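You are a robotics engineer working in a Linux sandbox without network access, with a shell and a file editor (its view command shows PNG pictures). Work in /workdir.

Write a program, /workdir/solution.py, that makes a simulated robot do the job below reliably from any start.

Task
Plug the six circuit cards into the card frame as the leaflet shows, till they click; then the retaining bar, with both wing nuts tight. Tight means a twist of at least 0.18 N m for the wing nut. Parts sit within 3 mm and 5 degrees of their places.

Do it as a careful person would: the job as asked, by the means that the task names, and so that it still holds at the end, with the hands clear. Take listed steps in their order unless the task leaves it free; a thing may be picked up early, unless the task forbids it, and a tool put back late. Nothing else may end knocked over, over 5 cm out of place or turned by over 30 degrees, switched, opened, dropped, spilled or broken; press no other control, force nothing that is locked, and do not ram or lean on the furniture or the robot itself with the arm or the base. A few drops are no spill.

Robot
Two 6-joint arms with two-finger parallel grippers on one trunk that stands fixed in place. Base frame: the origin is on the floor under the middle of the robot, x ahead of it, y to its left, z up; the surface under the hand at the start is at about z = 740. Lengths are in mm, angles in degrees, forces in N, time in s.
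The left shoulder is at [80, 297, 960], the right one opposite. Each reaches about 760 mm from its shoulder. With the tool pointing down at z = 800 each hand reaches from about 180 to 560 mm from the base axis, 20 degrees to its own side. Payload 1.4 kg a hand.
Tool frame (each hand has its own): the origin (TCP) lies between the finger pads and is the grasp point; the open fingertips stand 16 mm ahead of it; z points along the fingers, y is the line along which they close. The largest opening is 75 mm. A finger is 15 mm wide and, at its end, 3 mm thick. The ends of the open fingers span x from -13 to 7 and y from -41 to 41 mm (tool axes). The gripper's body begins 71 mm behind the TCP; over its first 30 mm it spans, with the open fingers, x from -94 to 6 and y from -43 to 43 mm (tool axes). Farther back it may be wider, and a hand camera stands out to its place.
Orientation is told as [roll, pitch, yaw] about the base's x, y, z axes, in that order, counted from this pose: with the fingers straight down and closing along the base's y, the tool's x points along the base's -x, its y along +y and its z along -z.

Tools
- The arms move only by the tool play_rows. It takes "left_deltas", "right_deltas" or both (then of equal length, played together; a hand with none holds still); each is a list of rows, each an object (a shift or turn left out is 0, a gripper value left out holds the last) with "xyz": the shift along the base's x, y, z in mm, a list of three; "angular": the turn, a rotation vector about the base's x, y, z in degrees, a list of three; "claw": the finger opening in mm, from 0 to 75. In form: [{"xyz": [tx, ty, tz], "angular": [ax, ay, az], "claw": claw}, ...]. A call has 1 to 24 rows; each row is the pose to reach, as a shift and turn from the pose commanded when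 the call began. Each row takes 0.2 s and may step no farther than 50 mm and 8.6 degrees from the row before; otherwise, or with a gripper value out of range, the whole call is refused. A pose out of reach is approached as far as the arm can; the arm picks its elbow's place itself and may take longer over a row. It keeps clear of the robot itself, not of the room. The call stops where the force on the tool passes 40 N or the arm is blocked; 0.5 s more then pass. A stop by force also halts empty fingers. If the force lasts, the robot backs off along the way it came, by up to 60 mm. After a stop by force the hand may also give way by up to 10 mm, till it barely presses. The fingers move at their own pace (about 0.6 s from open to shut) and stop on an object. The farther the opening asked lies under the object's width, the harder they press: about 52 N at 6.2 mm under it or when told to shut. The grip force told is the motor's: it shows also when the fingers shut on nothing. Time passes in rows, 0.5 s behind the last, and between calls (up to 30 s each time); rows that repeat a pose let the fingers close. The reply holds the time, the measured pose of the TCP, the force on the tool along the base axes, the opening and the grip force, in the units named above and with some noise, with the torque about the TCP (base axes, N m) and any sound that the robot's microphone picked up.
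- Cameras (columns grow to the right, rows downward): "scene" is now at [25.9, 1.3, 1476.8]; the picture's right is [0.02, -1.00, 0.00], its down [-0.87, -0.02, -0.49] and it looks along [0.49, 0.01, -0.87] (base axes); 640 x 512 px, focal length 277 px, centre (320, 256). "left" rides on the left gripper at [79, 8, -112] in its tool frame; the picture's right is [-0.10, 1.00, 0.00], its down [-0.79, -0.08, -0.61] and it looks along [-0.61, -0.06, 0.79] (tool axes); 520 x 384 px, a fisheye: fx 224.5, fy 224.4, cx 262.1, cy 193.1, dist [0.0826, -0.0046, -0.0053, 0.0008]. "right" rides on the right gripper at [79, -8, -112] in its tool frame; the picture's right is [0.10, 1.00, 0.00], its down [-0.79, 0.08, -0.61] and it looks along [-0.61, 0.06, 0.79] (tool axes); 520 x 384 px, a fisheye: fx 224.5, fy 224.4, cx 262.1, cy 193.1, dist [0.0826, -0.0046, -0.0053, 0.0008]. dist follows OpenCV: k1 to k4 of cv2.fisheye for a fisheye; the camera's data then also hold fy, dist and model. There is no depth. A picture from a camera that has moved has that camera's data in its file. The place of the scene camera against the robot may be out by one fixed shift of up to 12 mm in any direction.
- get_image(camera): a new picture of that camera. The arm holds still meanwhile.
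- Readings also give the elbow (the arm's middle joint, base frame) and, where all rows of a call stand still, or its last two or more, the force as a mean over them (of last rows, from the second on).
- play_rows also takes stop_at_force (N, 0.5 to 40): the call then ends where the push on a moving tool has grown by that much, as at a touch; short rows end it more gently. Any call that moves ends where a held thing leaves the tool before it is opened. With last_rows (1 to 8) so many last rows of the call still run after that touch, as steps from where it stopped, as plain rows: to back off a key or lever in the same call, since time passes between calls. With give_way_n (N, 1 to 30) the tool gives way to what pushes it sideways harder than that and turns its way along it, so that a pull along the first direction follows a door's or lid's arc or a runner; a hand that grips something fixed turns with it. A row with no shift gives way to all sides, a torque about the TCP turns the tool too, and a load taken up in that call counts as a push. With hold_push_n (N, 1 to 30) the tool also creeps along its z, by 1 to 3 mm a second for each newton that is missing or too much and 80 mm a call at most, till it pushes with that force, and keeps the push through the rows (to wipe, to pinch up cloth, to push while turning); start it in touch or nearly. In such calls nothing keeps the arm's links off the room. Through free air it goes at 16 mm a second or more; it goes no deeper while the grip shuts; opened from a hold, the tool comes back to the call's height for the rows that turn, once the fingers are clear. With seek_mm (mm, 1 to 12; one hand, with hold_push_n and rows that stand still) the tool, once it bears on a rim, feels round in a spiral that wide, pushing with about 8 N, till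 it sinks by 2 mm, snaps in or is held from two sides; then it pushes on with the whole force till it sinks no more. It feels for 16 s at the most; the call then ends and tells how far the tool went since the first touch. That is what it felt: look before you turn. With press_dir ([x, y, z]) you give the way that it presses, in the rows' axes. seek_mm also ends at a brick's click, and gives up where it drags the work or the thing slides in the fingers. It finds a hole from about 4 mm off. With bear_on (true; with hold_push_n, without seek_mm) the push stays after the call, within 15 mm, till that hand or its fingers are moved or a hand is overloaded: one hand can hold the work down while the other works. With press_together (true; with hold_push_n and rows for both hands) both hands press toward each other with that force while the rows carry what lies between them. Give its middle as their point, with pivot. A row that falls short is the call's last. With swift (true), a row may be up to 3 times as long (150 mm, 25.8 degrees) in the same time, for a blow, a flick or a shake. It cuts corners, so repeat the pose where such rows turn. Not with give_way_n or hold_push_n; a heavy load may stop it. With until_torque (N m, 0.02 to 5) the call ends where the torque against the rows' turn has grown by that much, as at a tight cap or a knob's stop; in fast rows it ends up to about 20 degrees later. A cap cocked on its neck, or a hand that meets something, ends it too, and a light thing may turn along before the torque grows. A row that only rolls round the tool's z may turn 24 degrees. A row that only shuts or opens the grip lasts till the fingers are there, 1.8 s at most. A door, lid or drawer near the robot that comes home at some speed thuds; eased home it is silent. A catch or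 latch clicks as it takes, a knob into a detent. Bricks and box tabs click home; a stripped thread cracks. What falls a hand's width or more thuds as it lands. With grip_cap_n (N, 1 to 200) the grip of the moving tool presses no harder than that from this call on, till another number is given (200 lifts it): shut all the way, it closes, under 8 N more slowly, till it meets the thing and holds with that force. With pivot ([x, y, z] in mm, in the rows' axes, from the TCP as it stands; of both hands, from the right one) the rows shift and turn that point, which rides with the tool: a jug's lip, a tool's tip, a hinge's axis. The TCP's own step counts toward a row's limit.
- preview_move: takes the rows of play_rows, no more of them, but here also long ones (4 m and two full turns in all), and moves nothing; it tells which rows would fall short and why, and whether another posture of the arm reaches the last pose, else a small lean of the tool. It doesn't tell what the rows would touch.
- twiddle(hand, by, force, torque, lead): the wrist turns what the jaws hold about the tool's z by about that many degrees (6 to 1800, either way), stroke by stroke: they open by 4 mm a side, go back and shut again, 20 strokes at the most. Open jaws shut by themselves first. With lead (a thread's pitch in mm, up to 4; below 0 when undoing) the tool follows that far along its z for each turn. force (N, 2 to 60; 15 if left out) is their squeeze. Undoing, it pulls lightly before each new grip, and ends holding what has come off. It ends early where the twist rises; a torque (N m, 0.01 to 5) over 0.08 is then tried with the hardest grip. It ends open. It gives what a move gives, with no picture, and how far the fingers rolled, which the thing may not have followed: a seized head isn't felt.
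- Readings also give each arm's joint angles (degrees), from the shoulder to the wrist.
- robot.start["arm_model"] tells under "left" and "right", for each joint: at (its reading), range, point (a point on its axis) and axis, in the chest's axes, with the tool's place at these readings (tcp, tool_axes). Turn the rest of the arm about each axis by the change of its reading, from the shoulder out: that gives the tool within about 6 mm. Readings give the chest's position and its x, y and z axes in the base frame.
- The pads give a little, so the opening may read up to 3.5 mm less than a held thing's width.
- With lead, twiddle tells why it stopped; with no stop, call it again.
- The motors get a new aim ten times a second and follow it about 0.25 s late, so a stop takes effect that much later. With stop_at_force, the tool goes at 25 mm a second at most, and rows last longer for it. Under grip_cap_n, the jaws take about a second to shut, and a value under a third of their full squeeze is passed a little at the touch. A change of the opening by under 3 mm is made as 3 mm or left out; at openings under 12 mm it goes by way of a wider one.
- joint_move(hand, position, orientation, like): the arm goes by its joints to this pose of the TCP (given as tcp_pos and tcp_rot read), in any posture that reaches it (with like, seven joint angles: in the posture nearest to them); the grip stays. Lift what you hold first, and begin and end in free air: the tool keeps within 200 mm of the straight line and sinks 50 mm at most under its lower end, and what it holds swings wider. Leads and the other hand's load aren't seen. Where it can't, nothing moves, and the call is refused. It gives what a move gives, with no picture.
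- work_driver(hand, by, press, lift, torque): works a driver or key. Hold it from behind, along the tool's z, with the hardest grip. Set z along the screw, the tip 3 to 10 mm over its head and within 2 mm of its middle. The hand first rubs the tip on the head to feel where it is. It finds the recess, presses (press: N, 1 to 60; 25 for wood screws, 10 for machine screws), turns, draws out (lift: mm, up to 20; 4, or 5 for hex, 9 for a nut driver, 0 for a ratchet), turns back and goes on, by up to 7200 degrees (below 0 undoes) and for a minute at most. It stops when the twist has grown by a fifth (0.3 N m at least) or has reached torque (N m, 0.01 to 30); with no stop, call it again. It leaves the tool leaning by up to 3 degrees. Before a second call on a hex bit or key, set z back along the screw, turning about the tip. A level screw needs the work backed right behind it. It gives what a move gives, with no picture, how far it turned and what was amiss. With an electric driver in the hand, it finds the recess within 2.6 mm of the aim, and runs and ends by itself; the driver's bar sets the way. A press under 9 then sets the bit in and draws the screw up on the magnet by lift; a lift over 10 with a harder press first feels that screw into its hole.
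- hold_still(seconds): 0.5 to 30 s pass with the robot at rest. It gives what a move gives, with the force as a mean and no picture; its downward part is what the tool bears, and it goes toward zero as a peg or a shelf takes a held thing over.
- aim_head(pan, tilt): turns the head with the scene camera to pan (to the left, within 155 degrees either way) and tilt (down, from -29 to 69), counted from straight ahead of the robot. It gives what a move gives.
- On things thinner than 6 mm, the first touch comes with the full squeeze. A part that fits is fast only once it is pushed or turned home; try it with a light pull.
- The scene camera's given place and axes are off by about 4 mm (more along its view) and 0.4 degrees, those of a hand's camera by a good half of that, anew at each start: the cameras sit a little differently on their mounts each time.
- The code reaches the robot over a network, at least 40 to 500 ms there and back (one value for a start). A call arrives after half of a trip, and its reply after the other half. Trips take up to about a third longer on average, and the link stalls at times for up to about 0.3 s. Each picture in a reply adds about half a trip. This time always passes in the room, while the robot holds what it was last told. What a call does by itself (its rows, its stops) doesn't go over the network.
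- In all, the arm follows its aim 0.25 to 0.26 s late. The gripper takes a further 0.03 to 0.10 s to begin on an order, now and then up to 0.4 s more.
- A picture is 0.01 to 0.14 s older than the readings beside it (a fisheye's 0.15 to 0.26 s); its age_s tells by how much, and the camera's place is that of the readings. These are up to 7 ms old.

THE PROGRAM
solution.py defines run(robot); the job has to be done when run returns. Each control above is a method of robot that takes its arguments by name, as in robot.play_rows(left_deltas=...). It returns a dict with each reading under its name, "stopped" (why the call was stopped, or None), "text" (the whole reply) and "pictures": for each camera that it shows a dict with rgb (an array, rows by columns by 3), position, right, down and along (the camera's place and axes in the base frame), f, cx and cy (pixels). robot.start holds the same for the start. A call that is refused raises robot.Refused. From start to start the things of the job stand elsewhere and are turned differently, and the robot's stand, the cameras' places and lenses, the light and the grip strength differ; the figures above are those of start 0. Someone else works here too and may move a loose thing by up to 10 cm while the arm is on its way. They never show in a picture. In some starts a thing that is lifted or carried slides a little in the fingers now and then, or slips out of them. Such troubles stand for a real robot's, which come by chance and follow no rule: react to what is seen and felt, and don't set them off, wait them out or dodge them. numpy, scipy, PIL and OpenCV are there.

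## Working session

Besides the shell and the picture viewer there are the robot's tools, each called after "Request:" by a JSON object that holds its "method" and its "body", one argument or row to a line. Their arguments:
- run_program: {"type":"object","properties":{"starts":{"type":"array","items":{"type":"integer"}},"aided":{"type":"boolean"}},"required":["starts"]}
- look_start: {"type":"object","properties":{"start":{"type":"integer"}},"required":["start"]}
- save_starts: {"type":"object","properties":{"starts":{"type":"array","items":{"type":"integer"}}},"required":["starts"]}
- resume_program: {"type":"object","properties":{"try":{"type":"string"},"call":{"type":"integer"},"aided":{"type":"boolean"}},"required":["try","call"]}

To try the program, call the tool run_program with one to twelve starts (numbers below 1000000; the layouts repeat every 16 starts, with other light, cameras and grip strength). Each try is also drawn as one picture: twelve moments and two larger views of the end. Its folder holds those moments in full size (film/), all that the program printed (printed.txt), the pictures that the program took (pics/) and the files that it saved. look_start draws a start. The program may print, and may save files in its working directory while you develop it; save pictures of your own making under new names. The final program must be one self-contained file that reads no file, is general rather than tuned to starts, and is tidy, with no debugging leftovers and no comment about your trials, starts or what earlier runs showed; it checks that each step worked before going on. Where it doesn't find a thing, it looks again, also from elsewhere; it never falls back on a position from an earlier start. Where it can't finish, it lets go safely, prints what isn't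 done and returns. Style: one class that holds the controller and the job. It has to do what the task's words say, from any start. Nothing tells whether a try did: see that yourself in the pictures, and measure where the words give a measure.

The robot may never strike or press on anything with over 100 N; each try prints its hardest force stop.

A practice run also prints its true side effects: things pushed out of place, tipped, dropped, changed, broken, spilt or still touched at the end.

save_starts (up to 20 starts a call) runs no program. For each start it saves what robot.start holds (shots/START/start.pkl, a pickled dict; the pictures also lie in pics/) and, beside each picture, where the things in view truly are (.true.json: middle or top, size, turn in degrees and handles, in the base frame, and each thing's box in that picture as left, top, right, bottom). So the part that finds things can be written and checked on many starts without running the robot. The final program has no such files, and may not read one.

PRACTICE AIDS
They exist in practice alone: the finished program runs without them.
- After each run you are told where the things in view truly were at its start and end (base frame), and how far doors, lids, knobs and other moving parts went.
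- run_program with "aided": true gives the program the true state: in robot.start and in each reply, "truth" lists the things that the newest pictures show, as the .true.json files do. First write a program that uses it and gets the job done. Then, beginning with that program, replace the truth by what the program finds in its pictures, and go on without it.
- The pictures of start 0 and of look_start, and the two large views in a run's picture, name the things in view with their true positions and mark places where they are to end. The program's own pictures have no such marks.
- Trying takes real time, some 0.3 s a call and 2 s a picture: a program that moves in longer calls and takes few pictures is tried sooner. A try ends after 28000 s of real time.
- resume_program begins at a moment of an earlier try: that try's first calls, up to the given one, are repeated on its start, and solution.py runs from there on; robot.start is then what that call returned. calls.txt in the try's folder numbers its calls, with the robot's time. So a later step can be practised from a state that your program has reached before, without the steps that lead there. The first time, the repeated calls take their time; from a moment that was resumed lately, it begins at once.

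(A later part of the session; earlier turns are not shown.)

View /workdir/tmp/m.png

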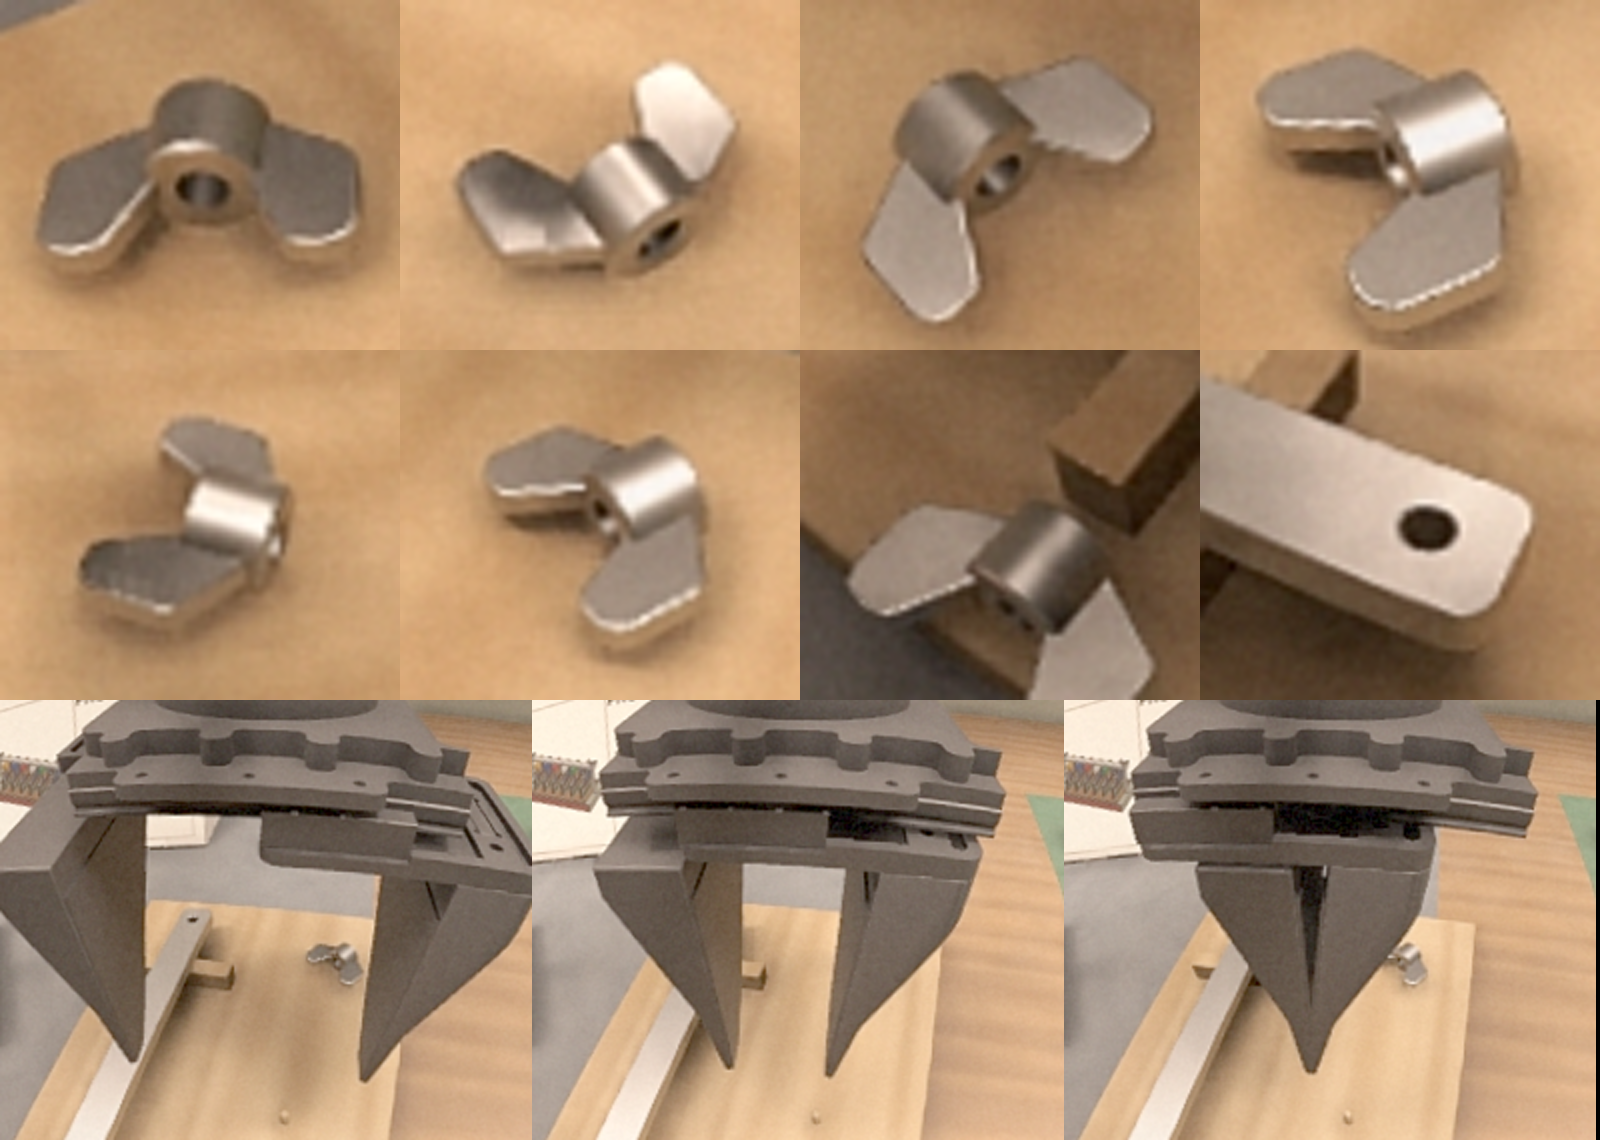

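```bash
cd /workdir; mkdir -p src; cat > src/10_geom.py <<'EOF'
# ------------------------------------------------------------------ poses

def rot_x(deg):
    c, s = np.cos(np.radians(deg)), np.sin(np.radians(deg))
    return np.array([[1, 0, 0], [0, c, -s], [0, s, c]])


def rot_y(deg):
    c, s = np.cos(np.radians(deg)), np.sin(np.radians(deg))
    return np.array([[c, 0, s], [0, 1, 0], [-s, 0, c]])


def rot_z(deg):
    c, s = np.cos(np.radians(deg)), np.sin(np.radians(deg))
    return np.array([[c, -s, 0], [s, c, 0], [0, 0, 1]])


def rot_vec(degrees):
    return cv2.Rodrigues(np.radians(np.asarray(degrees, float)))[0]


def vec_of(rotation):
    return Rotation.from_matrix(rotation).as_rotvec(degrees=True)


def pose(place=(0, 0, 0), rotation=np.eye(3)):
    result = np.eye(4)
    result[:3, :3], result[:3, 3] = rotation, place
    return result


def flat(x, y, z, yaw=0.0):
    return pose((x, y, z), rot_z(yaw))


def inv(a):
    return pose(-a[:3, :3].T @ a[:3, 3], a[:3, :3].T)


def carry(a, points):
    return np.asarray(points, float) @ a[:3, :3].T + a[:3, 3]


def nudge(step):
    """The pose for a shift (mm) and a rotation vector (degrees)."""
    return pose(step[:3], rot_vec(step[3:]))


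def step_of(a):
    return np.r_[a[:3, 3], vec_of(a[:3, :3])]


def yaw_of(a):
    return np.degrees(np.arctan2(a[1, 0] - a[0, 1], a[0, 0] + a[1, 1]))


def wrap(deg, period=360.0):
    return (deg + period / 2) % period - period / 2


def unit(v):
    return v / np.maximum(norm(v, axis=-1, keepdims=True), 1e-9)

EOF
cat > src/20_vision.py <<'EOF'

# ------------------------------------------------------------------ solid models

def loft(bottom, top, colour, smooth=False):
    """The convex solid between two polygons; a smooth one shows only its outline."""
    bottom, top = np.asarray(bottom, float), np.asarray(top, float)
    middle = np.vstack([bottom, top]).mean(0)
    n = len(bottom)

    def plane(corners):
        normal = np.linalg.svd(corners - corners.mean(0))[2][2]
        normal = normal * np.sign(normal @ (corners.mean(0) - middle))
        return np.r_[normal, normal @ corners.mean(0)]

    planes = [plane(np.array([bottom[i], bottom[(i + 1) % n], top[(i + 1) % n], top[i]]))
              for i in range(n)] + [plane(bottom), plane(top)]
    edges = []
    for i in range(n):
        j = (i + 1) % n
        edges += [(bottom[i], bottom[j], i, n, False), (top[i], top[j], i, n + 1, False),
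                  (bottom[j], top[j], i, j, smooth)]
    return Bag(corners=np.vstack([bottom, top]), planes=np.array(planes), edges=edges,
               colour=colour)


def prism(outline, z0, z1, colour, smooth=False):
    return loft([(*p, z0) for p in outline], [(*p, z1) for p in outline], colour, smooth)


def box(xs, ys, zs, colour):
    return prism([(xs[i], ys[j]) for i, j in ((0, 0), (1, 0), (1, 1), (0, 1))], *zs, colour)


def ring(x, y, z, radius, sides=14, turn=0.0):
    angles = np.radians(turn + 360.0 * np.arange(sides) / sides)
    return [(x + radius * np.cos(a), y + radius * np.sin(a), z) for a in angles]


def rod(x, y, zs, radius, colour, top_radius=None):
    return loft(ring(x, y, zs[0], radius), ring(x, y, zs[1], top_radius or radius), colour, True)


def blind(solid):
    """The same solid as a mere backdrop or occluder: its own edges are not fitted."""
    return Bag(**{**vars(solid), 'edges': []})


def placed(solids, where):
    """The solids, carried to a pose."""
    result = []
    for solid in solids:
        normals = solid.planes[:, :3] @ where[:3, :3].T
        result.append(Bag(
            corners=carry(where, solid.corners), colour=solid.colour,
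            planes=np.c_[normals, solid.planes[:, 3] + normals @ where[:3, 3]],
            edges=[(carry(where, a), carry(where, b), *rest) for a, b, *rest in solid.edges]))
    return result


def model_of(solids, spacing=3.0):
    """Solids with points strung along their edges, ready for fitting."""
    points, tangents, sides, outline = [], [], [], []
    for solid in solids:
        for a, b, one, other, outline_only in solid.edges:
            count = max(1, int(round(norm(b - a) / spacing)))
            points += [a + (b - a) * (k + 0.5) / count for k in range(count)]
            tangents += [unit(b - a)] * count
            sides += [solid.planes[[one, other], :3]] * count
            outline += [outline_only] * count
    centres = np.array([(s.corners.min(0) + s.corners.max(0)) / 2 for s in solids])
    return Bag(solids=solids, points=np.array(points), tangents=np.array(tangents),
               sides=np.array(sides), outline=np.array(outline), centres=centres,
               radii=np.array([norm(s.corners - c, axis=1).max()
                               for s, c in zip(solids, centres)]))


def cast(model, eye, rays):
    """Distance, solid and face normal of the first thing that each unit ray meets."""
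    distance = np.full(len(rays), np.inf)
    which = np.full(len(rays), -1)
    normal = np.zeros((len(rays), 3))
    offsets = model.centres - eye
    near = (offsets ** 2).sum(1) - np.maximum(rays @ offsets.T, 0) ** 2 < model.radii ** 2
    for index in np.flatnonzero(near.any(0)):
        planes = model.solids[index].planes
        rows = np.flatnonzero(near[:, index])
        slope = rays[rows] @ planes[:, :3].T
        slope[np.abs(slope) < 1e-9] = 1e-9
        reach = (planes[:, 3] - planes[:, :3] @ eye) / slope
        entries = np.where(slope < 0, reach, -np.inf)
        enter = entries.max(1)
        hit = ((enter < np.where(slope > 0, reach, np.inf).min(1)) & (enter > 0)
               & (enter < distance[rows]))
        distance[rows[hit]], which[rows[hit]] = enter[hit], index
        normal[rows[hit]] = planes[entries[hit].argmax(1), :3]
    return distance, which, normal


def paint(model, eye, rays):
    """The colour expected along each ray, how far it may be trusted, and the solid seen."""
    _, which, normal = cast(model, eye, rays)
    table = np.array([COLOURS[s.colour] for s in model.solids] + [COLOURS['unknown']], float)
    shade = np.where(which < 0, 1.0, 0.62 + 0.38 * np.clip(normal[:, 2], 0, 1))
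    return table[which, :3] * shade[:, None], table[which, 3] * shade, which


# ------------------------------------------------------------------ pictures

def view_of(picture):
    """A picture with its lens and its camera's pose as read."""
    axes = np.c_[picture['right'], picture['down'], picture['along']]
    image = np.asarray(picture['rgb'], np.float32)
    view = Bag(raw=image, image=image, focal=np.array([picture['f'], picture.get('fy', picture['f'])]),
               centre=np.array([picture['cx'], picture['cy']]) - 0.5, dist=picture.get('dist'),
               pose=pose(picture['position'], Rotation.from_matrix(axes).as_matrix()),
               free=np.zeros(image.shape[:2], np.float32))
    view.free[3:-3, 3:-3] = 1
    if view.dist is not None:
        rows, columns = np.indices(image.shape[:2])
        view.free[np.hypot(columns - view.centre[0], rows - view.centre[1]) > 252] = 0
    return view


def bend(view, angle):
    return angle * np.polyval([*view.dist[::-1], 1.0], angle ** 2)


def project(view, points):
    """Pixels of points given in the camera's frame."""
    if view.dist is None:
        return points[..., :2] / np.maximum(points[..., 2:], 1e-3) * view.focal + view.centre
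    aside = np.maximum(norm(points[..., :2], axis=-1, keepdims=True), 1e-9)
    radius = bend(view, np.minimum(np.arctan2(aside, points[..., 2:]), 1.5))
    return points[..., :2] / aside * radius * view.focal + view.centre


def rays_of(view, pixels):
    """Unit rays through pixels, in the camera's frame."""
    plane = (np.asarray(pixels, float) - view.centre) / view.focal
    if view.dist is None:
        return unit(np.concatenate([plane, np.ones_like(plane[..., :1])], -1))
    angles = np.linspace(0, 1.5, 300)
    angle = np.interp(norm(plane, axis=-1, keepdims=True), bend(view, angles), angles)
    return np.concatenate([unit(plane) * np.sin(angle), np.cos(angle)], -1)


def sample(image, pixels, mode=cv2.INTER_LINEAR):
    """Image values at an (n, m, 2) array of pixels."""
    return cv2.remap(image, np.ascontiguousarray(pixels, np.float32), None, mode)


def visible_edges(view, model, seen):
    """Edge points that show when the model has the pose `seen` in the camera's frame."""
    eye = inv(seen)[:3, 3]
    facing = np.einsum('nkd,nd->nk', model.sides, eye - model.points) > 0
    index = np.flatnonzero(np.where(model.outline, facing[:, 0] != facing[:, 1], facing.any(1)))
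    pixels = project(view, carry(seen, model.points[index]))
    index = index[sample(view.free, pixels[None])[0] > 0.99] if len(index) else index
    offsets = model.points[index] - eye
    index = index[cast(model, eye, unit(offsets))[0] > norm(offsets, axis=1) - 0.35]
    points = model.points[index]
    pixels = project(view, carry(seen, points))
    along = project(view, carry(seen, points + 0.1 * model.tangents[index])) - pixels
    scale = view.focal[0] / norm(points - eye, axis=1)
    keep = norm(along, axis=1) > 0.025 * scale
    along = unit(along[keep])
    return index[keep], pixels[keep], np.c_[-along[:, 1], along[:, 0]]


def edge_evidence(view, model, seen, span):
    """For each visible edge point, how much the picture looks like that edge along its normal."""
    index, pixels, normals = visible_edges(view, model, seen)
    if len(index) < 4:
        return None
    back = inv(seen)
    (lo, lo_doubt, _), (hi, hi_doubt, _) = (
        paint(model, back[:3, 3], rays_of(view, pixels + s * normals) @ back[:3, :3].T)
        for s in (-0.9, 0.9))
    contrast = hi - lo
    strength = norm(contrast, axis=1)
    doubt = np.maximum(lo_doubt, hi_doubt)
    signed = strength > doubt
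    offsets = np.arange(-span - 1, span + 1.01, 0.5)
    grid = pixels[:, None] + offsets[:, None] * normals[:, None]
    along = np.c_[normals[:, 1], -normals[:, 0]][:, None]
    profile = sum(sample(view.image, grid + s * along, cv2.INTER_CUBIC) for s in (-0.8, 0, 0.8)) / 3
    slope = profile[:, 2:] - profile[:, :-2]
    response = np.where(signed[:, None], np.einsum('nkc,nc->nk', slope, unit(contrast)),
                        norm(slope, axis=2))
    response = np.maximum(response, 0) * (sample(view.free, grid)[:, 1:-1] > 0.99)
    left, mid, right = response[:, :-2], response[:, 1:-1], response[:, 2:]
    peak = (mid > left) & (mid >= right)
    place = offsets[2:-2] + 0.25 * (left - right) / np.minimum(left - 2 * mid + right, -1e-6)
    score = np.where(peak, mid ** 2 / (mid ** 2 + 22.0 ** 2), 0)
    best = np.argsort(-score, axis=1)[:, :5]
    weight = np.where(signed, np.clip(strength / 70, 0.3, 1), 0.5)
    keep = (strength > 8) | (doubt > 60)
    return Bag(index=index[keep], points=model.points[index[keep]], pixels=pixels[keep],
               normals=normals[keep], weight=weight[keep],
               place=np.take_along_axis(np.clip(place, -span, span), best, 1)[keep],
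               score=np.take_along_axis(score, best, 1)[keep])


def edge_terms(view, evidence, seen, blur):
    """Jacobian, residuals and weights of the edge points for a small move in the model's frame."""
    def offset(shift):
        pixels = project(view, carry(seen, evidence.points + shift))
        return ((pixels - evidence.pixels) * evidence.normals).sum(1)

    now = offset(0.0)
    gradient = np.stack([(offset(0.05 * axis) - now) / 0.05 for axis in np.eye(3)], 1)
    jacobian = np.c_[gradient, np.radians(np.cross(evidence.points, gradient))]
    miss = evidence.place - now[:, None]
    belief = evidence.score * np.exp(-0.5 * (miss / blur) ** 2)
    total = belief.sum(1) + 1e-9
    support = total / (total + 0.15)
    return jacobian, (belief * miss).sum(1) / total, evidence.weight * support


def fit_edges(views, model, start, spread, spans=(10, 5, 3), prior=None):
    """Refine a model's pose in one or more views.

    `views` pairs each view with the pose that leads from the frame of `start` to its
    camera. `spread` tells how far (mm, degrees, in the model's frame) the pose may lie
    from `prior`. The result's quality is the share of edge points found where they belong.
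    """
    prior = start if prior is None else prior
    spread = np.asarray(spread, float)
    stiffness = np.diag(spread ** -2.0) if spread.ndim == 1 else np.linalg.inv(spread)
    found = Bag(pose=start, quality=0.0, count=0, spread=np.linalg.inv(stiffness))
    for span in spans:
        evidence = [(view, to_camera, edge_evidence(view, model, to_camera @ found.pose, span))
                    for view, to_camera in views]
        evidence = [e for e in evidence if e[2] is not None and len(e[2].index) > 3]
        if not evidence:
            return Bag(**{**vars(found), 'quality': 0.0})
        for blur in np.geomspace(0.55 * span, max(0.2 * span, 0.7), 6):
            terms = [edge_terms(view, e, to_camera @ found.pose, blur)
                     for view, to_camera, e in evidence]
            jacobian, miss, weight = (np.concatenate(part) for part in zip(*terms))
            weighted = jacobian.T * weight / max(blur, 1.0) ** 2
            normal = weighted @ jacobian + stiffness
            pull = weighted @ miss - stiffness @ step_of(inv(prior) @ found.pose)
            found.pose = found.pose @ nudge(np.linalg.solve(normal, pull))
        found.quality = weight.sum() / sum(e.weight.sum() for _, _, e in evidence)
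        found.count, found.spread = len(weight), np.linalg.inv(normal)
    return found


def plan_view(view, camera, middle, half, pitch):
    """The picture laid out on a level plane round `middle`: colours, validity and plane points."""
    ticks = np.arange(-round(half / pitch), round(half / pitch) + 1) * pitch
    points = np.stack(np.broadcast_arrays(ticks[:, None], ticks[None, :], 0.0), -1) + middle
    pixels = project(view, carry(inv(camera), points))
    coarse = pitch * view.focal[0] / norm(camera[:3, 3] - middle)
    image = cv2.GaussianBlur(view.image, (0, 0), max(0.45 * coarse, 0.3))
    return sample(image, pixels), (sample(view.free, pixels) > 0.99).astype(np.float32), points


def opponent(colours):
    """Brightness and two stressed colour differences, which shading alters little."""
    r, g, b = np.moveaxis(np.log(colours + 12.0), -1, 0)
    return np.stack([(r + g + b) / 3, 2.5 * (r - g), 1.5 * (g - b)], -1).astype(np.float32)


def match(view, camera, model, guess, height, size, reach, turns, pitch):
    """Correlate the model's looks with the picture over level shifts and turns about the vertical.

    `size` is the template's radius on the plane `height` above the guess. Returns
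    (score, pose) for each turn, best first.
    """
    middle = guess[:3, 3] + (0, 0, height)
    image, valid, points = plan_view(view, camera, middle, size + reach, pitch)
    image = opponent(image) * valid[..., None]
    rim = round((size + reach) / pitch) - round(size / pitch)
    inner = points[rim:len(points) - rim, rim:len(points) - rim]
    results = []

    def slide(big, small):
        return cv2.matchTemplate(big, np.ascontiguousarray(small, np.float32), cv2.TM_CCORR)

    for turn in turns:
        trial = pose(guess[:3, 3], rot_z(turn) @ guess[:3, :3])
        eye = carry(inv(trial), camera[:3, 3])
        colour, doubt, which = paint(model, eye, unit(carry(inv(trial), inner.reshape(-1, 3)) - eye))
        mask = ((which >= 0) * np.minimum(1, (45 / doubt) ** 2)).reshape(inner.shape[:2])
        looks = opponent(cv2.GaussianBlur(colour.reshape(inner.shape), (0, 0), 0.6))
        count = np.maximum(slide(valid, mask), 1e-3)
        cross, image_power = slide(image, looks * mask[..., None]), slide((image ** 2).sum(2), mask)
        looks_power = slide(valid, (looks ** 2).sum(2) * mask)
        for c in range(3):
            image_sum = slide(np.ascontiguousarray(image[..., c]), mask)
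            looks_sum = slide(valid, looks[..., c] * mask)
            cross -= image_sum * looks_sum / count
            image_power -= image_sum ** 2 / count
            looks_power -= looks_sum ** 2 / count
        share = count / max(mask.sum(), 1e-3)
        score = cross / np.sqrt(np.maximum(image_power * looks_power, 1e-3 * count ** 2))
        score *= np.clip(share / 0.7, 0, 1) ** 0.5
        i, j = np.unravel_index(score.argmax(), score.shape)
        results.append((float(score[i, j]), pose(((i - rim) * pitch, (j - rim) * pitch, 0)) @ trial))
    return sorted(results, key=lambda result: -result[0])

EOF
cat > dev/lib.py <<'EOF'
import numpy as np, cv2, pickle, glob, json, time
from types import SimpleNamespace as Bag
from numpy.linalg import norm
from scipy.spatial.transform import Rotation
np.set_printoptions(precision=2, suppress=True, linewidth=200)
for _f in sorted(glob.glob('/workdir/src/[0-4]*.py')): exec(open(_f).read())
def overlay(view, items, sc=3, crop=None, g=0.8):
    im=(255*(np.clip(view.raw,0,255)/255.)**g).astype(np.uint8)[...,::-1].copy()
    im[view.free<0.5]//=2
    H,W=im.shape[:2]
    im=cv2.resize(im,None,fx=sc,fy=sc,interpolation=cv2.INTER_CUBIC); allp=[]
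    for k,(model,seen) in enumerate(items):
        idx,px,n=visible_edges(view,model,seen); allp.append(px)
        for p in (px+0.5)*sc-0.5:
            cv2.circle(im,tuple(np.round(p*8).astype(int)),6,[(255,255,0),(255,0,255),(0,255,255)][k%3],-1,cv2.LINE_AA,3)
    if crop is None:
        a=np.vstack(allp); lo=np.maximum(a.min(0)-8,0).astype(int); hi=np.minimum(a.max(0)+8,[W,H]).astype(int); crop=(*lo,*hi)
    im=im[int(crop[1]*sc):int(crop[3]*sc),int(crop[0]*sc):int(crop[2]*sc)]
    return im[::-1,::-1].copy() if view.dist is not None else im
def sheet(ims,cols,out='/workdir/tmp/m.png',maxw=1600):
    rows=[]
    for r in range(0,len(ims),cols):
        h=max(i.shape[0] for i in ims[r:r+cols]); rows.append(np.hstack([np.pad(i,((0,h-i.shape[0]+2),(0,2),(0,0))) for i in ims[r:r+cols]]))
    w=max(r.shape[1] for r in rows); im=np.vstack([np.pad(r,((0,0),(0,w-r.shape[1]),(0,0))) for r in rows])
    s=min(1,maxw/w,maxw/im.shape[0]); cv2.imwrite(out,cv2.resize(im,None,fx=s,fy=s,interpolation=cv2.INTER_AREA))
def load(run):
    out=[]
    for tag,cam,r in pickle.load(open(glob.glob(f'/workdir/runs/{run}*/log.pkl')[0],'rb')):
        v=view_of(r['pictures'][cam]); v.tag=tag; v.hand=cam; v.r=r
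        if cam!='scene' and cam+'_tcp_pos' in r:
            v.tool=pose(r[cam+'_tcp_pos'],Rotation.from_euler('xyz',r[cam+'_tcp_rot'],degrees=True).as_matrix()@np.diag([-1.,1,-1])); v.opening=r[cam+'_gripper_width']
        out.append(v)
    return out
EOF
cat > src/05_const.py <<'EOF'
# Red, green, blue as a lit top face shows them, and how far off that may be.
COLOURS = {
    'unknown': (128, 115, 100, 150), 'mat': (125, 112, 105, 35), 'wood': (235, 180, 112, 35),
    'steel': (170, 158, 140, 110), 'plate': (175, 160, 135, 80), 'panel': (170, 45, 32, 35),
    'board': (170, 112, 62, 30), 'socket': (85, 125, 75, 25), 'guide': (48, 38, 34, 22),
    'hole': (20, 20, 15, 25), 'finger': (60, 50, 46, 30), 'gold': (215, 160, 50, 40),
    'part': (80, 100, 150, 35), 'yellow': (250, 200, 50, 35), 'blue': (85, 115, 190, 30),
    'red': (225, 55, 45, 35), 'white': (250, 240, 220, 35), 'green': (65, 165, 70, 35),
    'black': (70, 60, 58, 30)}
EOF
cat > dev/f1.py <<'EOF'
exec(open('dev/lib.py').read())
P=dict(L=128,yf=-62,yb=62,h=18,px=106,py=55,ph=20,pitch=36,x0=0,cw=4.5,ch=30,gw=4.3,gi=35,go=43,gh=72,sx=118,pr=5.7,ps=110,s0=-34,s1=14)
def frame(P):
    P=Bag(**P)
    S=[blind(box((-150,150),(-85,85),(-1,0),'mat')),box((-P.L,P.L),(P.yf,P.yb),(0,P.h),'plate'),blind(box((-P.L+3,P.L-3),(P.yf-0.5,P.yf),(2,P.h-1),'panel')),box((-P.px,P.px),(-P.py,P.py),(P.h,P.ph),'board')]
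    for i in range(6):
        x=(i-2.5)*P.pitch+P.x0
        S+=[box((x-P.cw,x+P.cw),(-P.gi,P.gi),(P.ph,P.ch),'socket'),box((x-1.3,x+1.3),(P.s0,P.s1),(P.ch-.1,P.ch+.02),'hole')]
        for s in(-1,1): S.append(box((x-P.gw,x+P.gw),(s*P.gi,s*P.go),(P.ph,P.gh),'guide'))
    for s in(-1,1):
        S+=[loft(ring(s*P.sx,0,P.h,P.pr,6),ring(s*P.sx,0,P.ps,P.pr,6),'steel'),rod(s*P.sx,0,(P.ps,125),2.4,'steel'),rod(s*P.sx,0,(125,127),2.4,'steel',1.4)]
    return S
if __name__=='__main__':
    V=load('004'); M=model_of(frame(P)); G=flat(412,32,740,-55); ims=[]
    for i in (1,4,18,17):
        v=V[i]; t=time.time(); res=match(v,v.pose,M,G,25,150,40,[-4,0,4,180],2.5); t1=time.time()
        print([(round(s,2),step_of(inv(G)@p)) for s,p in res])
        f=fit_edges([(v,inv(v.pose))],M,res[0][1],[15]*3+[4]*3); print(f.quality,f.count,step_of(inv(G)@f.pose),t1-t,time.time()-t1)
        ims.append(overlay(v,[(M,inv(v.pose)@f.pose)]))
    sheet(ims,2)
EOF
python3 dev/f1.py
```

```text
[(0.78, array([ 6.35,  4.71,  0.  ,  0.  ,  0.  , -4.  ])), (0.72, array([6.35, 4.71, 0.  , 0.  , 0.  , 0.  ])), (0.72, array([  6.35,   4.71,   0.  ,   0.  ,   0.  , 180.  ])), (0.55, array([6.96, 1.23, 0.  , 0.  , 0.  , 4.  ]))]
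0.6906933162897299 2053 [ 1.26  5.64  7.75  1.54  0.46 -2.95] 0.09746694564819336 0.06690549850463867
[(0.71, array([-3.28,  8.4 ,  0.  ,  0.  ,  0.  , -4.  ])), (0.65, array([-1.23,  6.96,  0.  ,  0.  ,  0.  ,  0.  ])), (0.65, array([ -1.84,  10.45,   0.  ,   0.  ,   0.  , 180.  ])), (0.5, array([-1.02, 15.98,  0.  ,  0.  ,  0.  ,  4.  ]))]
0.669204669453572 2117 [-3.9   7.17  8.04  2.15  1.4  -2.72] 0.07825899124145508 0.06487202644348145
[(0.69, array([ 1.64, 11.06,  0.  ,  0.  ,  0.  ,  0.  ])), (0.65, array([ 0.21,  9.01,  0.  ,  0.  ,  0.  , -4.  ])), (0.54, array([  2.25,   7.58,   0.  ,   0.  ,   0.  , 180.  ])), (0.51, array([3.69, 9.63, 0.  , 0.  , 0.  , 4.  ]))]
0.6863617922167534 1970 [ 0.28  4.36  9.55 -0.37  0.77 -1.57] 0.08537554740905762 0.06605076789855957
[(0.75, array([4.3 , 6.14, 0.  , 0.  , 0.  , 0.  ])), (0.69, array([ 0.82,  5.53,  0.  ,  0.  ,  0.  , -4.  ])), (0.67, array([  2.87,   4.1 ,   0.  ,   0.  ,   0.  , 180.  ])), (0.56, array([4.92, 2.66, 0.  , 0.  , 0.  , 4.  ]))]
0.6951671109570331 2214 [ 2.34  2.92  8.32  0.73  0.05 -1.26] 0.07660937309265137 0.0715641975402832
```

View /workdir/tmp/m.png

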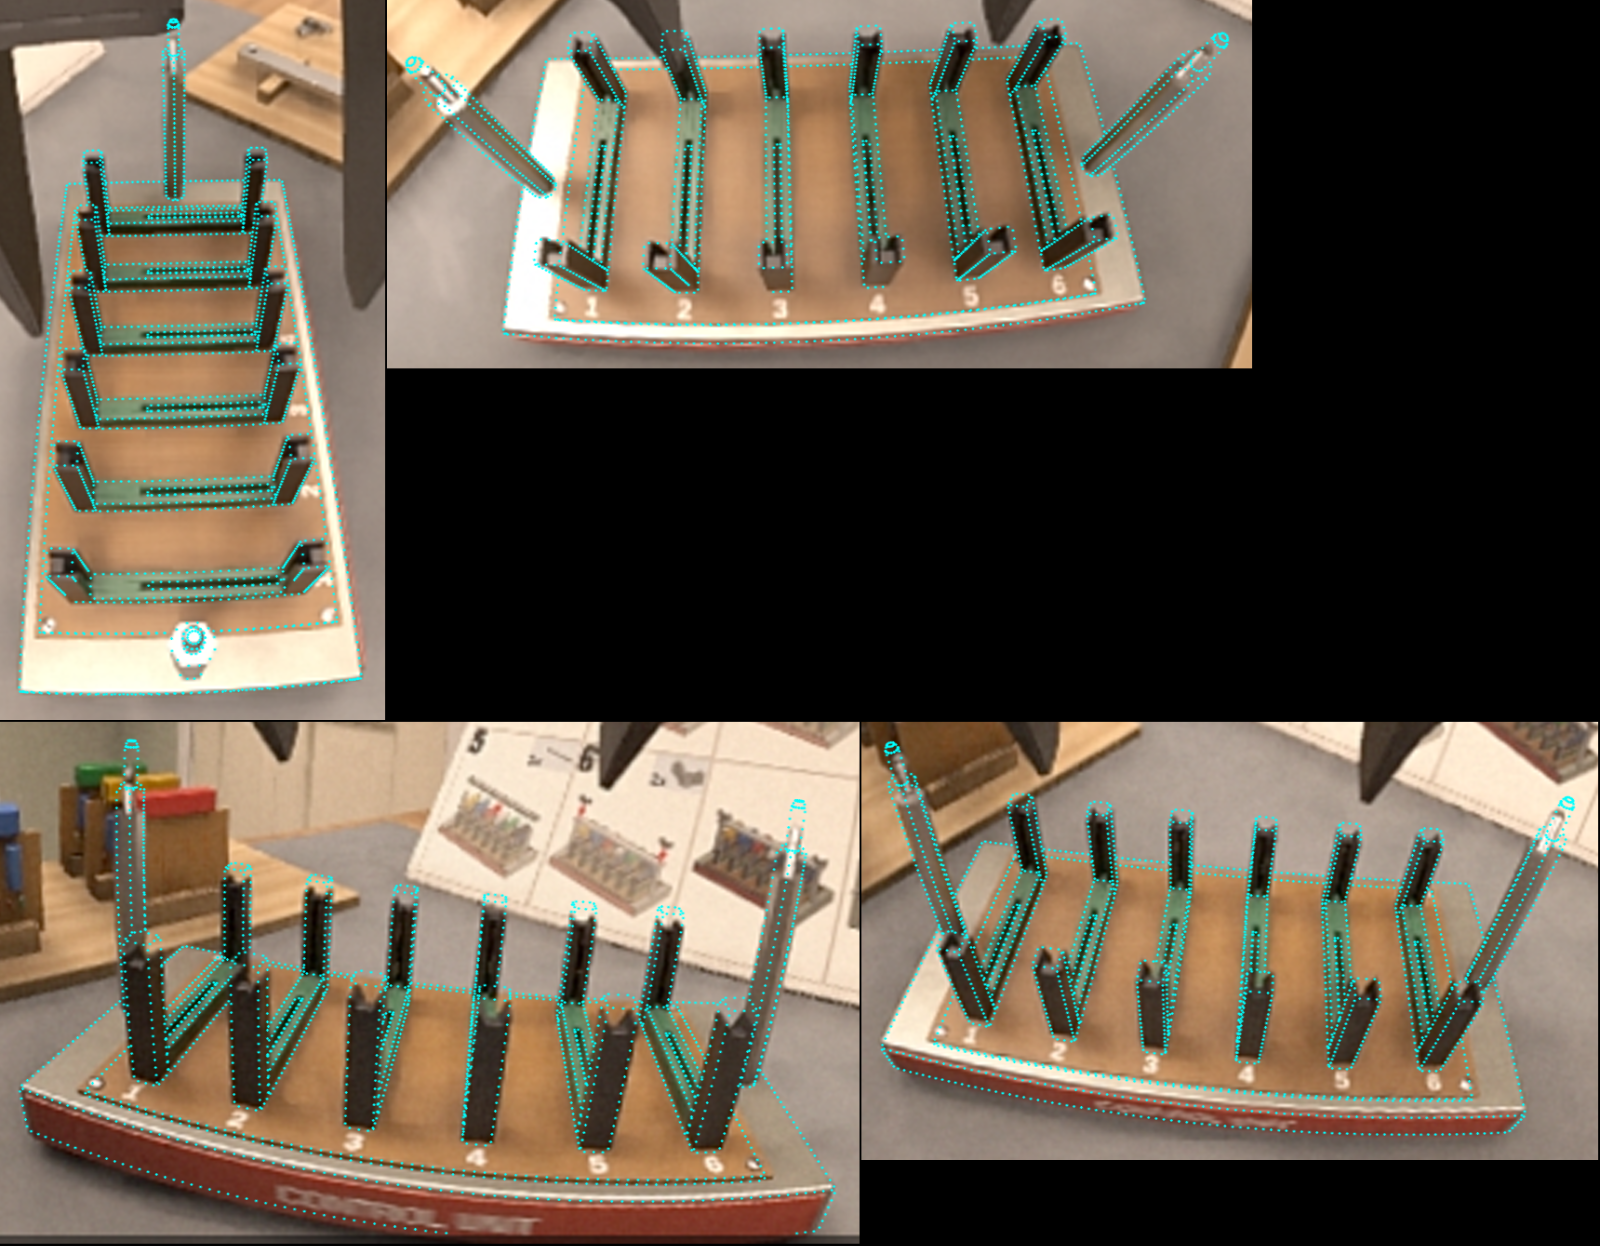

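```bash
cd /workdir; cat >> dev/lib.py <<'EOF'
def bundle(build, P, free, shots, spans=(5,3,3,2,2), spacing=2.0, spread=(15,15,15,4,4,4), verbose=True):
    """shots: Bag(views=[(view,to_cam)], pose, arg). Schur-eliminated shape fit."""
    P=dict(P)
    for span in spans:
        cache={}
        def mods(arg):
            if arg not in cache:
                M=model_of(build(P,*arg),spacing); D=[]
                for k in free:
                    for eps in (1e-3,-1e-3,1e-5):
                        M2=model_of(build({**P,k:P[k]+eps},*arg),spacing)
                        if M2.points.shape==M.points.shape: break
                    D.append((M2.points-M.points)/eps if M2.points.shape==M.points.shape else 0*M.points)
                cache[arg]=(M,np.stack(D,-1))
            return cache[arg]
        H=np.eye(len(free))*0.3; g=np.zeros(len(free)); qs=[]; rs=[]
        for s in shots:
            args=getattr(s,'args',None) or [getattr(s,'arg',())]*len(s.views)
            sp=np.array(getattr(s,'spread',spread),float)
            for it in range(3):
                Js=[];Ks=[];ms=[];ws=[];tw=0
                for (v,tc),arg in zip(s.views,args):
                    M,D=mods(arg); e=edge_evidence(v,M,tc@s.pose,span)
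                    if e is None: continue
                    J,m,w=edge_terms(v,e,tc@s.pose,max(0.4*span,0.7)); Js.append(J);ms.append(m);ws.append(w);Ks.append(np.einsum('nd,ndk->nk',J[:,:3],D[e.index])); tw+=e.weight.sum()
                J,K,m,w=map(np.concatenate,(Js,Ks,ms,ws))
                A=(J.T*w)@J+np.diag(sp**-2.); b=(J.T*w)@m
                if hasattr(s,'prior'): b=b-np.diag(sp**-2.)@step_of(inv(s.prior)@s.pose)
                s.A,s.B,s.b=A,(J.T*w)@K,b
                if it<2: s.pose=s.pose@nudge(np.linalg.solve(A,b))
            H+=(K.T*w)@K-s.B.T@np.linalg.solve(A,s.B); g+=(K.T*w)@m-s.B.T@np.linalg.solve(A,b)
            s.quality=w.sum()/tw; qs.append(s.quality); rs.append(np.sqrt((w*m*m).sum()/w.sum()))
        d=np.linalg.solve(H,g)
        for s in shots: s.pose=s.pose@nudge(np.linalg.solve(s.A,s.b-s.B@d))
        for k,x in zip(free,d): P[k]=P[k]+x
        if verbose: print(span,'q %.3f rms %.3f'%(np.mean(qs),np.mean(rs)),'step %.2f'%np.abs(d).max())
    print({k:round(float(x),2) for k,x in P.items()})
    return P
def start_views(i):
    s=pickle.load(open(f'/workdir/shots/{i}/start.pkl','rb')); out={}
    for cam,p in s['pictures'].items():
        v=view_of(p); v.hand=cam; v.r=s; out[cam]=v
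        if cam!='scene': v.tool=pose(s[cam+'_tcp_pos'],Rotation.from_euler('xyz',s[cam+'_tcp_rot'],degrees=True).as_matrix()@np.diag([-1.,1,-1])); v.opening=s[cam+'_gripper_width']
    return out
def truth(i):
    T={}
    for c in ['scene','left','right']:
        for t in json.load(open(f'/workdir/shots/{i}/pics/000_{c}.true.json'))['things']: T[(t['name'],tuple(t['centre']))]=t
    return list(T.values())
EOF
cat > dev/g0.py <<'EOF'
exec(open('dev/lib.py').read())
V={v.tag:v for v in load('007')}
for v in list(V.values())[:12]: print(v.hand,step_of(inv(v.tool)@v.pose))
for h in ('left','right'): print(h,np.round(np.mean([inv(start_views(i)[h].tool)@start_views(i)[h].pose for i in range(16)],0),4).tolist())
def tri(side,obs):
    A=np.zeros((3,3));b=np.zeros(3)
    for w,(u,vv) in obs.items():
        v=V[f'finger {w}']; C=inv(v.tool)@v.pose; r=C[:3,:3]@rays_of(v,[519-u,383-vv]); o=C[:3,3]-[0,side*w/2,0]
        M=np.eye(3)-np.outer(r,r); A+=M; b+=M@o
    return np.linalg.solve(A,b)
print(tri(1,{75:(202.5,211),30:(234,214)}),tri(-1,{75:(318.5,220),30:(284.5,217.5)}))
print(tri(1,{30:(166,114),0:(201.5,114)}),tri(1,{75:(160,114),30:(210.5,114),0:(252,114)}),tri(-1,{30:(339,147.5),0:(308,147.5)}))
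print('inner far',tri(1,{75:(208,150),30:(241,150)}))
ims=[]
for w in (75,15):
    v=V[f'finger {w}']; im=(255*(v.raw/255)**.55).astype(np.uint8)[::-1,::-1,::-1][90:230,120:400]; ims.append(cv2.resize(im,None,fx=5,fy=5,interpolation=cv2.INTER_CUBIC))
sheet(ims,1)
EOF
python3 dev/g0.py | tail -7
```

```text
right [  79.61   -7.44 -112.21  -30.57  -27.75   81.07]
right [  79.62   -7.54 -112.22  -30.57  -27.75   81.07]
left [[-0.0975, -0.7871, -0.609, 79.4193], [0.9952, -0.0769, -0.06, 7.9533], [0.0004, -0.612, 0.7909, -111.7942], [0.0, 0.0, 0.0, 1.0]]
right [[0.0978, -0.7871, -0.609, 79.5853], [0.9952, 0.0774, 0.0598, -7.7979], [0.0001, -0.612, 0.7909, -112.2519], [0.0, 0.0, 0.0, 1.0]]
[ 0.32  1.45 19.18] [ 3.63 -2.71 12.8 ]
[  9.33  20.65 -65.69] [  8.06   1.87 -65.13] [ -2.05 -23.46 -43.43]
inner far [-29.27  -0.94 -12.19]
```

View /workdir/tmp/m.png

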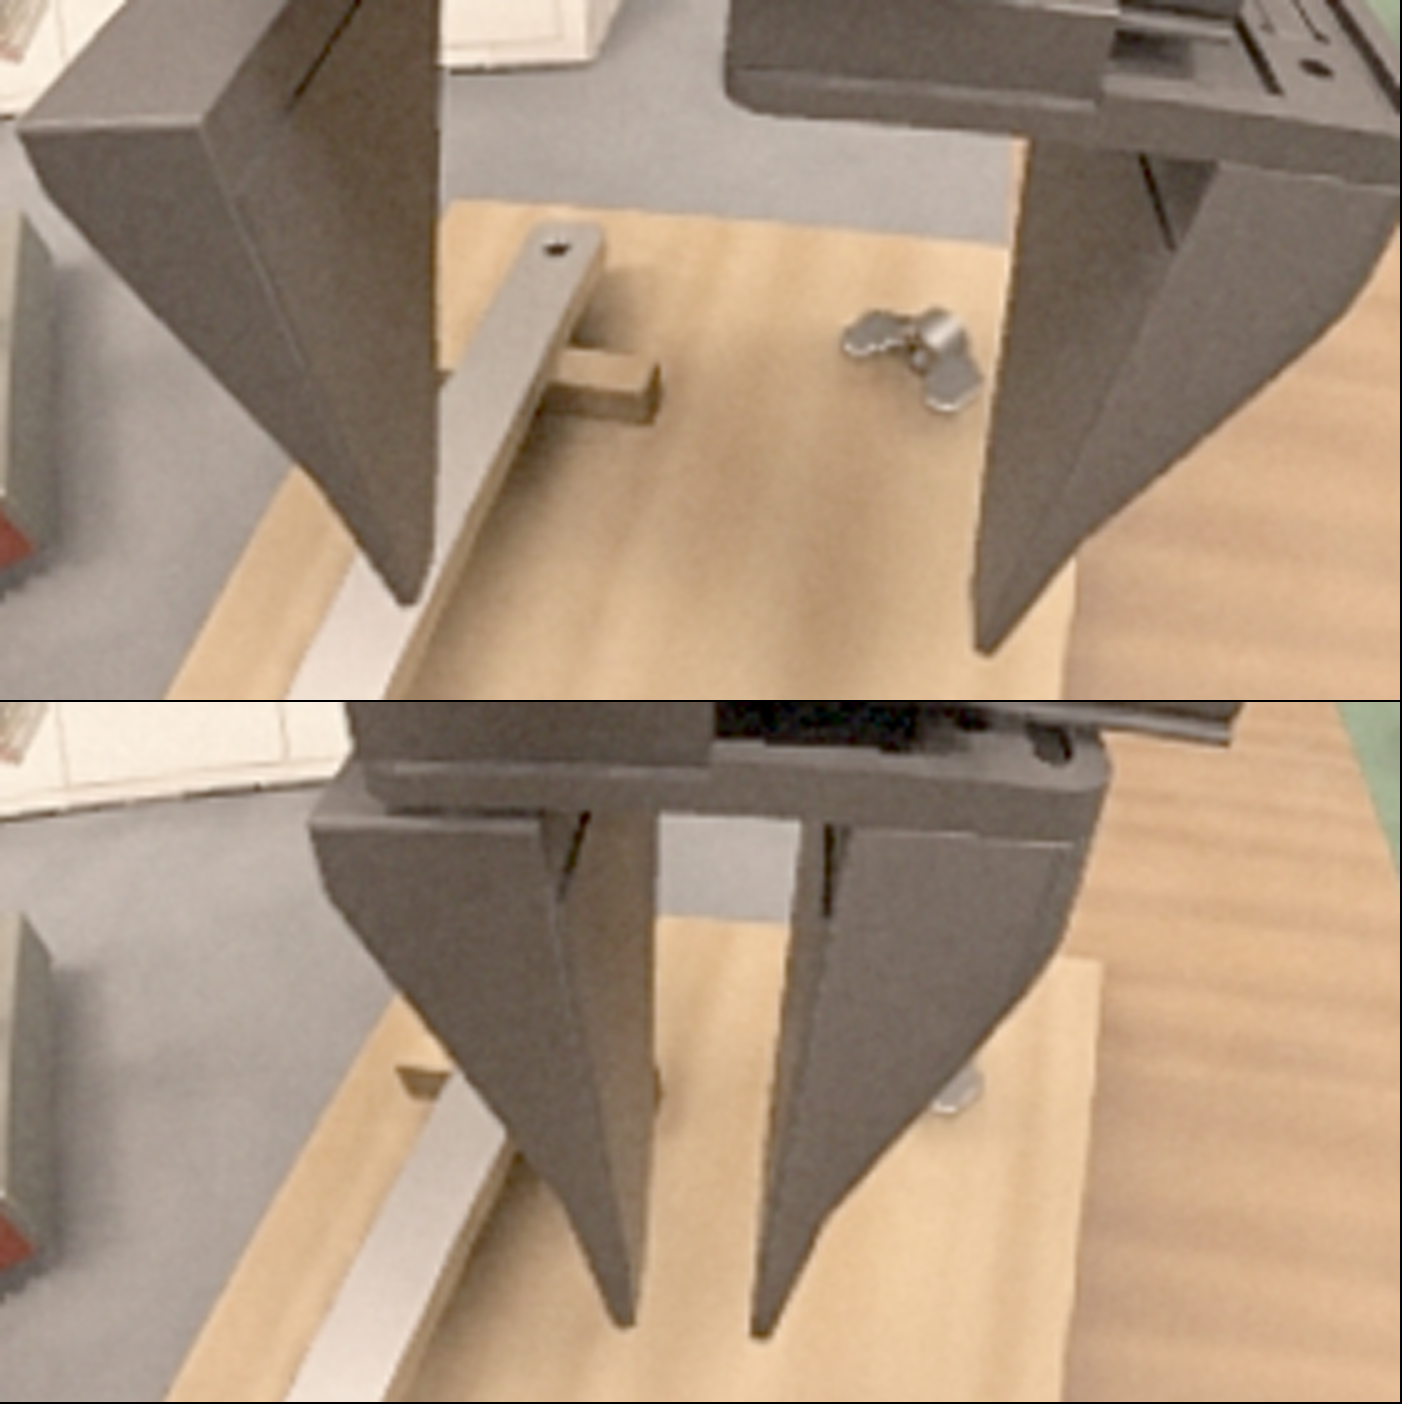

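```bash
cd /workdir; cat > dev/g1.py <<'EOF'
exec(open('dev/lib.py').read())
P=dict(n0=4,f0=-3,t0=2,z0=16,i0=0,z1=-6,n1=5,f1=-22,t1=6,za=-43,na=6,fa=-50,ta=22,zb=-57,nb=6,fb=-60,tb=20,ia=1,ib=1.5,g1=0,ga=0,gb=0)
def fingers(P,hand,w):
    P=Bag(**P); S=[blind(box((-400,300),(-400,400),(150,151),'mat'))]
    for s in (-1,1):
        A=(s==1)==(hand=='left')
        secs=[(P.z0,P.n0,P.f0,P.t0,P.i0,P.i0),(P.z1,P.n1,P.f1,P.t1,P.g1,P.g1),(P.za,P.na,P.fa,P.ta,P.ia,P.ga) if A else (P.zb,P.nb,P.fb,P.tb,P.ib,P.gb)]
        R=[[(n,s*(w/2+i),z),(n,s*(w/2+t),z),(f,s*(w/2+t),z),(f,s*(w/2+g),z)] for z,n,f,t,i,g in secs]
        S+=[loft(R[0],R[1],'finger'),loft(R[1],R[2],'finger')]
    return S
V={v.tag:v for v in load('007')}
vs=[V[f'finger {w}'] for w in (75,60,45,30,15,0)]
shots=[Bag(views=[(v,inv(inv(vs[0].tool)@vs[0].pose)) for v in vs],args=[('right',round(v.opening)) for v in vs],pose=np.eye(4),prior=np.eye(4),spread=[2,2,2,.25,.25,.25])]
for i in range(16):
    for h in ('left','right'):
        v=start_views(i)[h]; shots.append(Bag(views=[(v,inv(v.pose)@v.tool)],args=[(h,75)],pose=np.eye(4),prior=np.eye(4),spread=[2,2,2,.25,.25,.25]))
for s in shots:
    for v,_ in s.views: v.free[383-138:]=0
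P=bundle(fingers,P,[k for k in P if k not in('z0','f0','i0')],shots,spans=(10,8,6,5,4,3,3,2,2),spacing=1.5)
E=np.array([step_of(s.pose) for s in shots]); print(E[0],E.mean(0),E.std(0)); print(np.array([s.quality for s in shots]))
ims=[overlay(v,[(model_of(fingers(P,*a),1.5),tc@s.pose)],4) for s,k in ((shots[0],0),(shots[0],4),(shots[1],0),(shots[8],0)) for (v,tc),a in [(s.views[k],s.args[k])]]
sheet(ims,2)
EOF
python3 dev/g1.py
```

```text
10 q 0.808 rms 1.328 step 7.69
8 q 0.814 rms 0.851 step 2.41
6 q 0.805 rms 0.572 step 1.25
5 q 0.802 rms 0.463 step 1.17
4 q 0.796 rms 0.386 step 1.24
3 q 0.791 rms 0.315 step 0.83
3 q 0.792 rms 0.313 step 0.52
2 q 0.783 rms 0.265 step 0.44
2 q 0.784 rms 0.264 step 0.30
{'n0': 7.88, 'f0': -3.0, 't0': 2.8, 'z0': 16.0, 'i0': 0.0, 'z1': -13.18, 'n1': 9.59, 'f1': -27.28, 't1': 6.72, 'za': -49.98, 'na': 9.39, 'fa': -50.48, 'ta': 22.27, 'zb': -55.88, 'nb': 9.89, 'fb': -60.0, 'tb': 24.25, 'ia': 0.39, 'ib': 1.5, 'g1': 0.4, 'ga': 2.3, 'gb': 0.0}
[-5.13 -0.4  -0.57  0.06 -0.35  0.09] [-2.01  0.18 -0.89  0.01 -0.    0.  ] [2.3  1.61 2.25 0.13 0.09 0.07]
[0.79 0.81 0.77 0.81 0.73 0.81 0.78 0.79 0.8  0.78 0.8  0.82 0.8  0.81 0.78 0.72 0.75 0.83 0.81 0.78 0.74 0.81 0.79 0.7  0.79 0.76 0.8  0.8  0.81 0.8  0.82 0.74 0.72]
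```

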